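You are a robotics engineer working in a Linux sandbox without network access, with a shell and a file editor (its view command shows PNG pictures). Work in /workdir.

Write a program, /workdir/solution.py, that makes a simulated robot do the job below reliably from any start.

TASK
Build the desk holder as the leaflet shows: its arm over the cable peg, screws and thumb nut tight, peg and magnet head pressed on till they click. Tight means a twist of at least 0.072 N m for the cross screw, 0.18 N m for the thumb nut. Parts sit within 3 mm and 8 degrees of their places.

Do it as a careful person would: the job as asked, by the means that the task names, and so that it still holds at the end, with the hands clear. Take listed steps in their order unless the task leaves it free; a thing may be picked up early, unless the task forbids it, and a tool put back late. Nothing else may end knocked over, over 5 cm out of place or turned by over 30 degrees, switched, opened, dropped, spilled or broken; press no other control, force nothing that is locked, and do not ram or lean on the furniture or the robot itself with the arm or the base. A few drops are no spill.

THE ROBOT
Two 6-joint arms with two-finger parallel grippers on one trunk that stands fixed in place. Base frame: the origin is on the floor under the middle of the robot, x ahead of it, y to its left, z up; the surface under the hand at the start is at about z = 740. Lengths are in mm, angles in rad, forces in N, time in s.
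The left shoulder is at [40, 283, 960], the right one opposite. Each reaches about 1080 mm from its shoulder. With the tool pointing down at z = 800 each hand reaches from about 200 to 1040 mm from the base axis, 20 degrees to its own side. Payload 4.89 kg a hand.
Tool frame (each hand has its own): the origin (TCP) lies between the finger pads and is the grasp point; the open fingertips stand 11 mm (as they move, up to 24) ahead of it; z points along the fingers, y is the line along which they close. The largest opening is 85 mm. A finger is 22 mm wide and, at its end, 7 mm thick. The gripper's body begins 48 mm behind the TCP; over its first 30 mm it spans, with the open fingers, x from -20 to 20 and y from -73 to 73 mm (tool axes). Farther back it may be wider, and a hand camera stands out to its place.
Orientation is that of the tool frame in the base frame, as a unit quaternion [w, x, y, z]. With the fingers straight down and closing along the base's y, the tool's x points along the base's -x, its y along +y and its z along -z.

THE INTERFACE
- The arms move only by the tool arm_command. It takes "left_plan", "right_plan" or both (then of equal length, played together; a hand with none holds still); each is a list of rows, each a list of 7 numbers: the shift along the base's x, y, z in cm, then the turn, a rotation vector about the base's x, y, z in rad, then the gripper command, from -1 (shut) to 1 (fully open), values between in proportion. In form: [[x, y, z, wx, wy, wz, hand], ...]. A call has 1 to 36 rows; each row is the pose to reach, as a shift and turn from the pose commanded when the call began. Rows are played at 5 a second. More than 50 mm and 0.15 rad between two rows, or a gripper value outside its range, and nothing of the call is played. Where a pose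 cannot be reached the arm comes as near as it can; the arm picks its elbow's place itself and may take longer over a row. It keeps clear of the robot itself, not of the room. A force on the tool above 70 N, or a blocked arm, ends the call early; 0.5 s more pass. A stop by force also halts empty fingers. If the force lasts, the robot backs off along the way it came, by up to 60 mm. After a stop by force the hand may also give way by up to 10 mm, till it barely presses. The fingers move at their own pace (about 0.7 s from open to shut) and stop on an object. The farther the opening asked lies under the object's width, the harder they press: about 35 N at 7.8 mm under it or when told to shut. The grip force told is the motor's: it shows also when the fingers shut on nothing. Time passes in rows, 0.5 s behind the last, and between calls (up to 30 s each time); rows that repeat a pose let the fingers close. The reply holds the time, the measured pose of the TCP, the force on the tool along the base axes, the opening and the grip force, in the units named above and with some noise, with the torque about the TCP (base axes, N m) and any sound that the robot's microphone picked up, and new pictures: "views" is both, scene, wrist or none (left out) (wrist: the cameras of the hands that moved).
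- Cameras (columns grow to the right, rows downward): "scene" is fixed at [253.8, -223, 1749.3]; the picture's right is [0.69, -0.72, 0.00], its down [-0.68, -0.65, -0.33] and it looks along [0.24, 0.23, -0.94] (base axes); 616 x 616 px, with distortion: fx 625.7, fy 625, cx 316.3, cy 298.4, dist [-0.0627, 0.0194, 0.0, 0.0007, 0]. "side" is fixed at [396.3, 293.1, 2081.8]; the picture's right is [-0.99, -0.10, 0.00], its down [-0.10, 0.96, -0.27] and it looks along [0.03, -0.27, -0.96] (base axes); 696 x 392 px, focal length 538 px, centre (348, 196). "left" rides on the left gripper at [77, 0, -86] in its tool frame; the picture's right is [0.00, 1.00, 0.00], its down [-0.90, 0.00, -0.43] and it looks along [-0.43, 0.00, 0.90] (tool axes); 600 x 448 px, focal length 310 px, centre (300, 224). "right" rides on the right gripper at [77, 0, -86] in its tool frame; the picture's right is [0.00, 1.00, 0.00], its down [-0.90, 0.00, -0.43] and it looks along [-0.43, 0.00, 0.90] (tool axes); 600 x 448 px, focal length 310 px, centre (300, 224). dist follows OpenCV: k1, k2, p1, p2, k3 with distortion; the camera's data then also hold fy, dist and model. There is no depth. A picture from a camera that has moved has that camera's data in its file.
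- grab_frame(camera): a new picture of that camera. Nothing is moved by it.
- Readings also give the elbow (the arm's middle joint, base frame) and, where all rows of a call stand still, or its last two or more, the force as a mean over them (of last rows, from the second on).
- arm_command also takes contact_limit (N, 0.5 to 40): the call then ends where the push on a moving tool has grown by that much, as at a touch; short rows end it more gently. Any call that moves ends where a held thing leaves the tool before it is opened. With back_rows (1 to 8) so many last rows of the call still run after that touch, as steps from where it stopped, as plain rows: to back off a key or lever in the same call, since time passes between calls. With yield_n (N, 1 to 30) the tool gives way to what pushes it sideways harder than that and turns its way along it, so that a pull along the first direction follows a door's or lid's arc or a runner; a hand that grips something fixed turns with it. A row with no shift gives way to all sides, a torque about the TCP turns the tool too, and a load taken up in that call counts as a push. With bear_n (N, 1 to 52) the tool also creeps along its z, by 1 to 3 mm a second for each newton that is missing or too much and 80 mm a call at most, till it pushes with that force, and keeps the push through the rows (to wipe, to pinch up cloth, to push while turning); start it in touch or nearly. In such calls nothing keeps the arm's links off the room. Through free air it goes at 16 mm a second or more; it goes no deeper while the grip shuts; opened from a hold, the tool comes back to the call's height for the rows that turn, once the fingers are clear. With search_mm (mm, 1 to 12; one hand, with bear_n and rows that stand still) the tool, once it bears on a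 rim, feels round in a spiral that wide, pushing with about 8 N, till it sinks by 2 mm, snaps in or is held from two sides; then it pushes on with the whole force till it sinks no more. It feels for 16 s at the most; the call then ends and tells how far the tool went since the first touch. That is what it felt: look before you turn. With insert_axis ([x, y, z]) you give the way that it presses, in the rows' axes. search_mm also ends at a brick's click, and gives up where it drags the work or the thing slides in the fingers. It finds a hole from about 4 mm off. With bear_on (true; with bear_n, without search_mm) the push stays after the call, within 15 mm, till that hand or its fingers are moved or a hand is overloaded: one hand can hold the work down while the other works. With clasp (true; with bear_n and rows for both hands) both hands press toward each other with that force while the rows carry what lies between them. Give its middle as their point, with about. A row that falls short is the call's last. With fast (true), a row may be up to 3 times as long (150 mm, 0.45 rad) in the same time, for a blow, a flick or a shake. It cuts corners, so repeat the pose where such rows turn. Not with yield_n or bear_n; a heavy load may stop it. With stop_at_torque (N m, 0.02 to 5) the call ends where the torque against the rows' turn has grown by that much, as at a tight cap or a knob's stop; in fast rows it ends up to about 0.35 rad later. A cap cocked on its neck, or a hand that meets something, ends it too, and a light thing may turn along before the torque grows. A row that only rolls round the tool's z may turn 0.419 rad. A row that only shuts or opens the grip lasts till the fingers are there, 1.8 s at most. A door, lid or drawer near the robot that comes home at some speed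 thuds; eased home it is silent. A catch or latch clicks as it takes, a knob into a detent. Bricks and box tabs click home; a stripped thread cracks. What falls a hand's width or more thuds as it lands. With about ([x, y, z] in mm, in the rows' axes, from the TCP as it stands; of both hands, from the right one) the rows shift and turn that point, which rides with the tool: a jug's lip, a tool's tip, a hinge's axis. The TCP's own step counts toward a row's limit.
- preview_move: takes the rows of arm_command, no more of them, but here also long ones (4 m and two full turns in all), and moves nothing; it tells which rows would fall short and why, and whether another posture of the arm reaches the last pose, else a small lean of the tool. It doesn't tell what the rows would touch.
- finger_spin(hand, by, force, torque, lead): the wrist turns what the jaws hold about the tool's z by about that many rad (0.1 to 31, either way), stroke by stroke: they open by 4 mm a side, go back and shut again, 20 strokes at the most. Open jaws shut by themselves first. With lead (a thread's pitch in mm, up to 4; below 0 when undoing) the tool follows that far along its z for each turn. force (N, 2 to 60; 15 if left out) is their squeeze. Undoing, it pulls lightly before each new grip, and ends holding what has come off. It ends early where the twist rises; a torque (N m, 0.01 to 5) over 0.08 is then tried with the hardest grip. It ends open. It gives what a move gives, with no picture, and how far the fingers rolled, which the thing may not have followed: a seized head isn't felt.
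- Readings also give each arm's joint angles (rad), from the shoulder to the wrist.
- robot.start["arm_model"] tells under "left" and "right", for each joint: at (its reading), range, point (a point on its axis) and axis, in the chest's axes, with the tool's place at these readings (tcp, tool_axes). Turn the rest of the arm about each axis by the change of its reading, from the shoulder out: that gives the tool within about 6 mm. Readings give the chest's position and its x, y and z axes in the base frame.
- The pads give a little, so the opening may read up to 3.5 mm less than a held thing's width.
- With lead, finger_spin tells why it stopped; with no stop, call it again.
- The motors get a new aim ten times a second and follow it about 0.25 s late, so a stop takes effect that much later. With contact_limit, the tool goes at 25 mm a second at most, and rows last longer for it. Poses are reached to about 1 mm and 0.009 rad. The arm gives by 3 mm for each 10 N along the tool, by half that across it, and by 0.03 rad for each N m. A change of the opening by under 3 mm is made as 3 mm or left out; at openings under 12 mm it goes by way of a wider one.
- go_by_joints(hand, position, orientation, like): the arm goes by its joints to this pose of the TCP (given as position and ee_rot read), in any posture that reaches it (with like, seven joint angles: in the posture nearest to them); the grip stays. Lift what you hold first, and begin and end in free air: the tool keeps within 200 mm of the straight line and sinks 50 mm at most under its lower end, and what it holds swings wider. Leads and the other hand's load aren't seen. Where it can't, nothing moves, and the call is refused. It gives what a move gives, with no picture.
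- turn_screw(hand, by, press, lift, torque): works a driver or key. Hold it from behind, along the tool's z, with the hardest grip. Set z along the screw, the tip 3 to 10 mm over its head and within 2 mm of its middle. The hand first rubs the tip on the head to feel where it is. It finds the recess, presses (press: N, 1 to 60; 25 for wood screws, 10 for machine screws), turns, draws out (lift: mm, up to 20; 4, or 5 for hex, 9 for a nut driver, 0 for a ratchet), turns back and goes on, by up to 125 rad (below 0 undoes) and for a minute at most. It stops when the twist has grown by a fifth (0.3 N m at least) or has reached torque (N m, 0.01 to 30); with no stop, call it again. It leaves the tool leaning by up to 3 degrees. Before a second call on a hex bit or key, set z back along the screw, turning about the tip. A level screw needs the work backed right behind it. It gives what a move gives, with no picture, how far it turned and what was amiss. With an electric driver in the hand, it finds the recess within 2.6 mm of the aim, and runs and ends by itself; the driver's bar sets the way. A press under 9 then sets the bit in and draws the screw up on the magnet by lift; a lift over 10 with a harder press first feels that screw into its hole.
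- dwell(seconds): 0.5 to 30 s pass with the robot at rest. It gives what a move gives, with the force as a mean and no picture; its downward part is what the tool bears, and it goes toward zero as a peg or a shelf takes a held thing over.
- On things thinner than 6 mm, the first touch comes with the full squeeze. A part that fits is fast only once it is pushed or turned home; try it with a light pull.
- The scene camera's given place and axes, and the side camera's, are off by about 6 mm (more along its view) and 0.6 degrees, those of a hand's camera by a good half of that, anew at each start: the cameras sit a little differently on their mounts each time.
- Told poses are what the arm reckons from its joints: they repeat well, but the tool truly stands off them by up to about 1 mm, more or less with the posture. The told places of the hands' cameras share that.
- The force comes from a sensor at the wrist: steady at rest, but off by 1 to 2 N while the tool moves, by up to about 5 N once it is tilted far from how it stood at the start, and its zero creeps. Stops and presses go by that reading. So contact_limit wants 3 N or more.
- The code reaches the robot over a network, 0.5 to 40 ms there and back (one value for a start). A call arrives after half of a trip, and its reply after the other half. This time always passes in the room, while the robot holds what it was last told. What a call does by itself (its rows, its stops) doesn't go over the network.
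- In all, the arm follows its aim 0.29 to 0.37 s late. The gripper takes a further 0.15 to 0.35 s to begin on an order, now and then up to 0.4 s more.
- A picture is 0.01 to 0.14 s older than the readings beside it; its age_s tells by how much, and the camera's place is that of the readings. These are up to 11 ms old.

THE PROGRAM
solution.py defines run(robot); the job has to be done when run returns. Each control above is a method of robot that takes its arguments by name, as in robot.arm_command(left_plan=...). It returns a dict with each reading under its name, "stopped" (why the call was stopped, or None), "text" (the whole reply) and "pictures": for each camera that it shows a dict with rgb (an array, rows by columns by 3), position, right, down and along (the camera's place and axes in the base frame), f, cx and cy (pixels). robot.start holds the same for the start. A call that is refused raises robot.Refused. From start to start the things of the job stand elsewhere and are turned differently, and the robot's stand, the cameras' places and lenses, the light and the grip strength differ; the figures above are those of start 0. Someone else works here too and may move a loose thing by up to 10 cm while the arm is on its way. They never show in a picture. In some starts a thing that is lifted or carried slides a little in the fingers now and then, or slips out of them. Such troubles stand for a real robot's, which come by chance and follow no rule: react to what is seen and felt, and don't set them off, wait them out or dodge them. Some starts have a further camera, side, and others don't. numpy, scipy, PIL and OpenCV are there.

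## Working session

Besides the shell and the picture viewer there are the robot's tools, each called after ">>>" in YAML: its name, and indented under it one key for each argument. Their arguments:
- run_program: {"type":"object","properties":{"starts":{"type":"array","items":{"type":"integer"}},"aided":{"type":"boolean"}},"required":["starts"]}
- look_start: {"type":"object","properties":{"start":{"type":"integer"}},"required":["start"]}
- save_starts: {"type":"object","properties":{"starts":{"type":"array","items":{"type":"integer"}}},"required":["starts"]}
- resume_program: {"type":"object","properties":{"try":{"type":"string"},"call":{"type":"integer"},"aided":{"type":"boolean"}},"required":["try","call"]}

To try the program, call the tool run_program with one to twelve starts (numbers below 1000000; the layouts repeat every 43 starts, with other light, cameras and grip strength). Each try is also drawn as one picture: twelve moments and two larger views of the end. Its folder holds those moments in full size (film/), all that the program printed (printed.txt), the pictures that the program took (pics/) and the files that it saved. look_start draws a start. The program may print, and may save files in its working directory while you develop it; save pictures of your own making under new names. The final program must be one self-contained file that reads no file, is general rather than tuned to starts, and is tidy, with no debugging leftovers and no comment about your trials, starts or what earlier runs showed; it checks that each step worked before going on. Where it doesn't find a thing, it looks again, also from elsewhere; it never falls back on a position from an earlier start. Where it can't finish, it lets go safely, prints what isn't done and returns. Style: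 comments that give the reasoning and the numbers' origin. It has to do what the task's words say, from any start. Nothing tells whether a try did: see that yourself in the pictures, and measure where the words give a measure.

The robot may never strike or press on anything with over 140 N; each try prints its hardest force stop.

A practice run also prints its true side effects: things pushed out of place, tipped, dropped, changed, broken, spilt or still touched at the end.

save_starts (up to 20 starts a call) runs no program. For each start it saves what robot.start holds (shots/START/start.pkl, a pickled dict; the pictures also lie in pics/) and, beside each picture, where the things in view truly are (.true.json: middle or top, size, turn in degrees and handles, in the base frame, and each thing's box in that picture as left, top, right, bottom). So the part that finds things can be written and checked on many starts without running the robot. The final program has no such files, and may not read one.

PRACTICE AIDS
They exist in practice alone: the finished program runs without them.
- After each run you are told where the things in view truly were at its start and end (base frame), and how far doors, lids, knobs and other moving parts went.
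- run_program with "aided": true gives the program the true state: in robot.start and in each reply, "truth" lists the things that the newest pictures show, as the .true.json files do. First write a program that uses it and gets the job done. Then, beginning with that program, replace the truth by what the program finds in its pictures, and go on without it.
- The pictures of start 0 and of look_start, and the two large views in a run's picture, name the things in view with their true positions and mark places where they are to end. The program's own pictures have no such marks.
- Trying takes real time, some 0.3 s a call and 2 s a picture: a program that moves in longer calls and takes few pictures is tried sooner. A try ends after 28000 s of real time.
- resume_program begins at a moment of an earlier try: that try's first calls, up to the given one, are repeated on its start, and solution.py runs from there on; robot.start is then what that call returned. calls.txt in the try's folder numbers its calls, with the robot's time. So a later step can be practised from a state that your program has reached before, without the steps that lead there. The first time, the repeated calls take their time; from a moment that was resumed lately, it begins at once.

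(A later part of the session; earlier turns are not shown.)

```bash
cd /workdir && for d in runs/057_start*; do echo "== $d"; cat $d/printed.txt | cut -c1-200; done; ls runs/057_start169
```

```text
== runs/057_start159
Starting over with setting the first screw in: the screw is not on its seat
The screw holds 0.19 N m.
The screw holds 0.19 N m.
The thumb nut holds 0.31 N m.
The desk holder is built.
== runs/057_start160
The screw holds 0.19 N m.
The screw holds 0.20 N m.
The thumb nut holds 0.35 N m.
The desk holder is built.
== runs/057_start161
The screw holds 0.22 N m.
The screw holds 0.18 N m.
The thumb nut holds 0.30 N m.
The desk holder is built.
== runs/057_start162
The screw holds 0.18 N m.
The screw holds 0.19 N m.
The thumb nut holds 0.31 N m.
The desk holder is built.
== runs/057_start163
The screw holds 0.19 N m.
The screw holds 0.19 N m.
The thumb nut holds 0.31 N m.
The desk holder is built.
== runs/057_start164
The screw holds 0.18 N m.
The screw holds 0.22 N m.
The thumb nut holds 0.32 N m.
The desk holder is built.
== runs/057_start165
The screw holds 0.20 N m.
The screw holds 0.20 N m.
The thumb nut holds 0.31 N m.
The desk holder is built.
== runs/057_start166
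Starting over with setting the first screw in: the screw is not on its seat
The screw holds 0.21 N m.
The screw holds 0.21 N m.
The thumb nut holds 0.32 N m.
The desk holder is built.
== runs/057_start167
Starting over with setting the first screw in: the screw is not on its seat
The screw holds 0.21 N m.
The screw holds 0.20 N m.
The thumb nut holds 0.33 N m.
The desk holder is built.
== runs/057_start168
The screw holds 0.19 N m.
The screw holds 0.19 N m.
The thumb nut holds 0.32 N m.
The desk holder is built.
== runs/057_start169
The screw holds 0.18 N m.
The screw holds 0.21 N m.
The thumb nut holds 0.25 N m.
The desk holder is built.
== runs/057_start170
The screw holds 0.21 N m.
The screw holds 0.19 N m.
The thumb nut holds 0.26 N m.
The desk holder is built.
calls.txt
film
film.png
pics
printed.txt
solution.py
```

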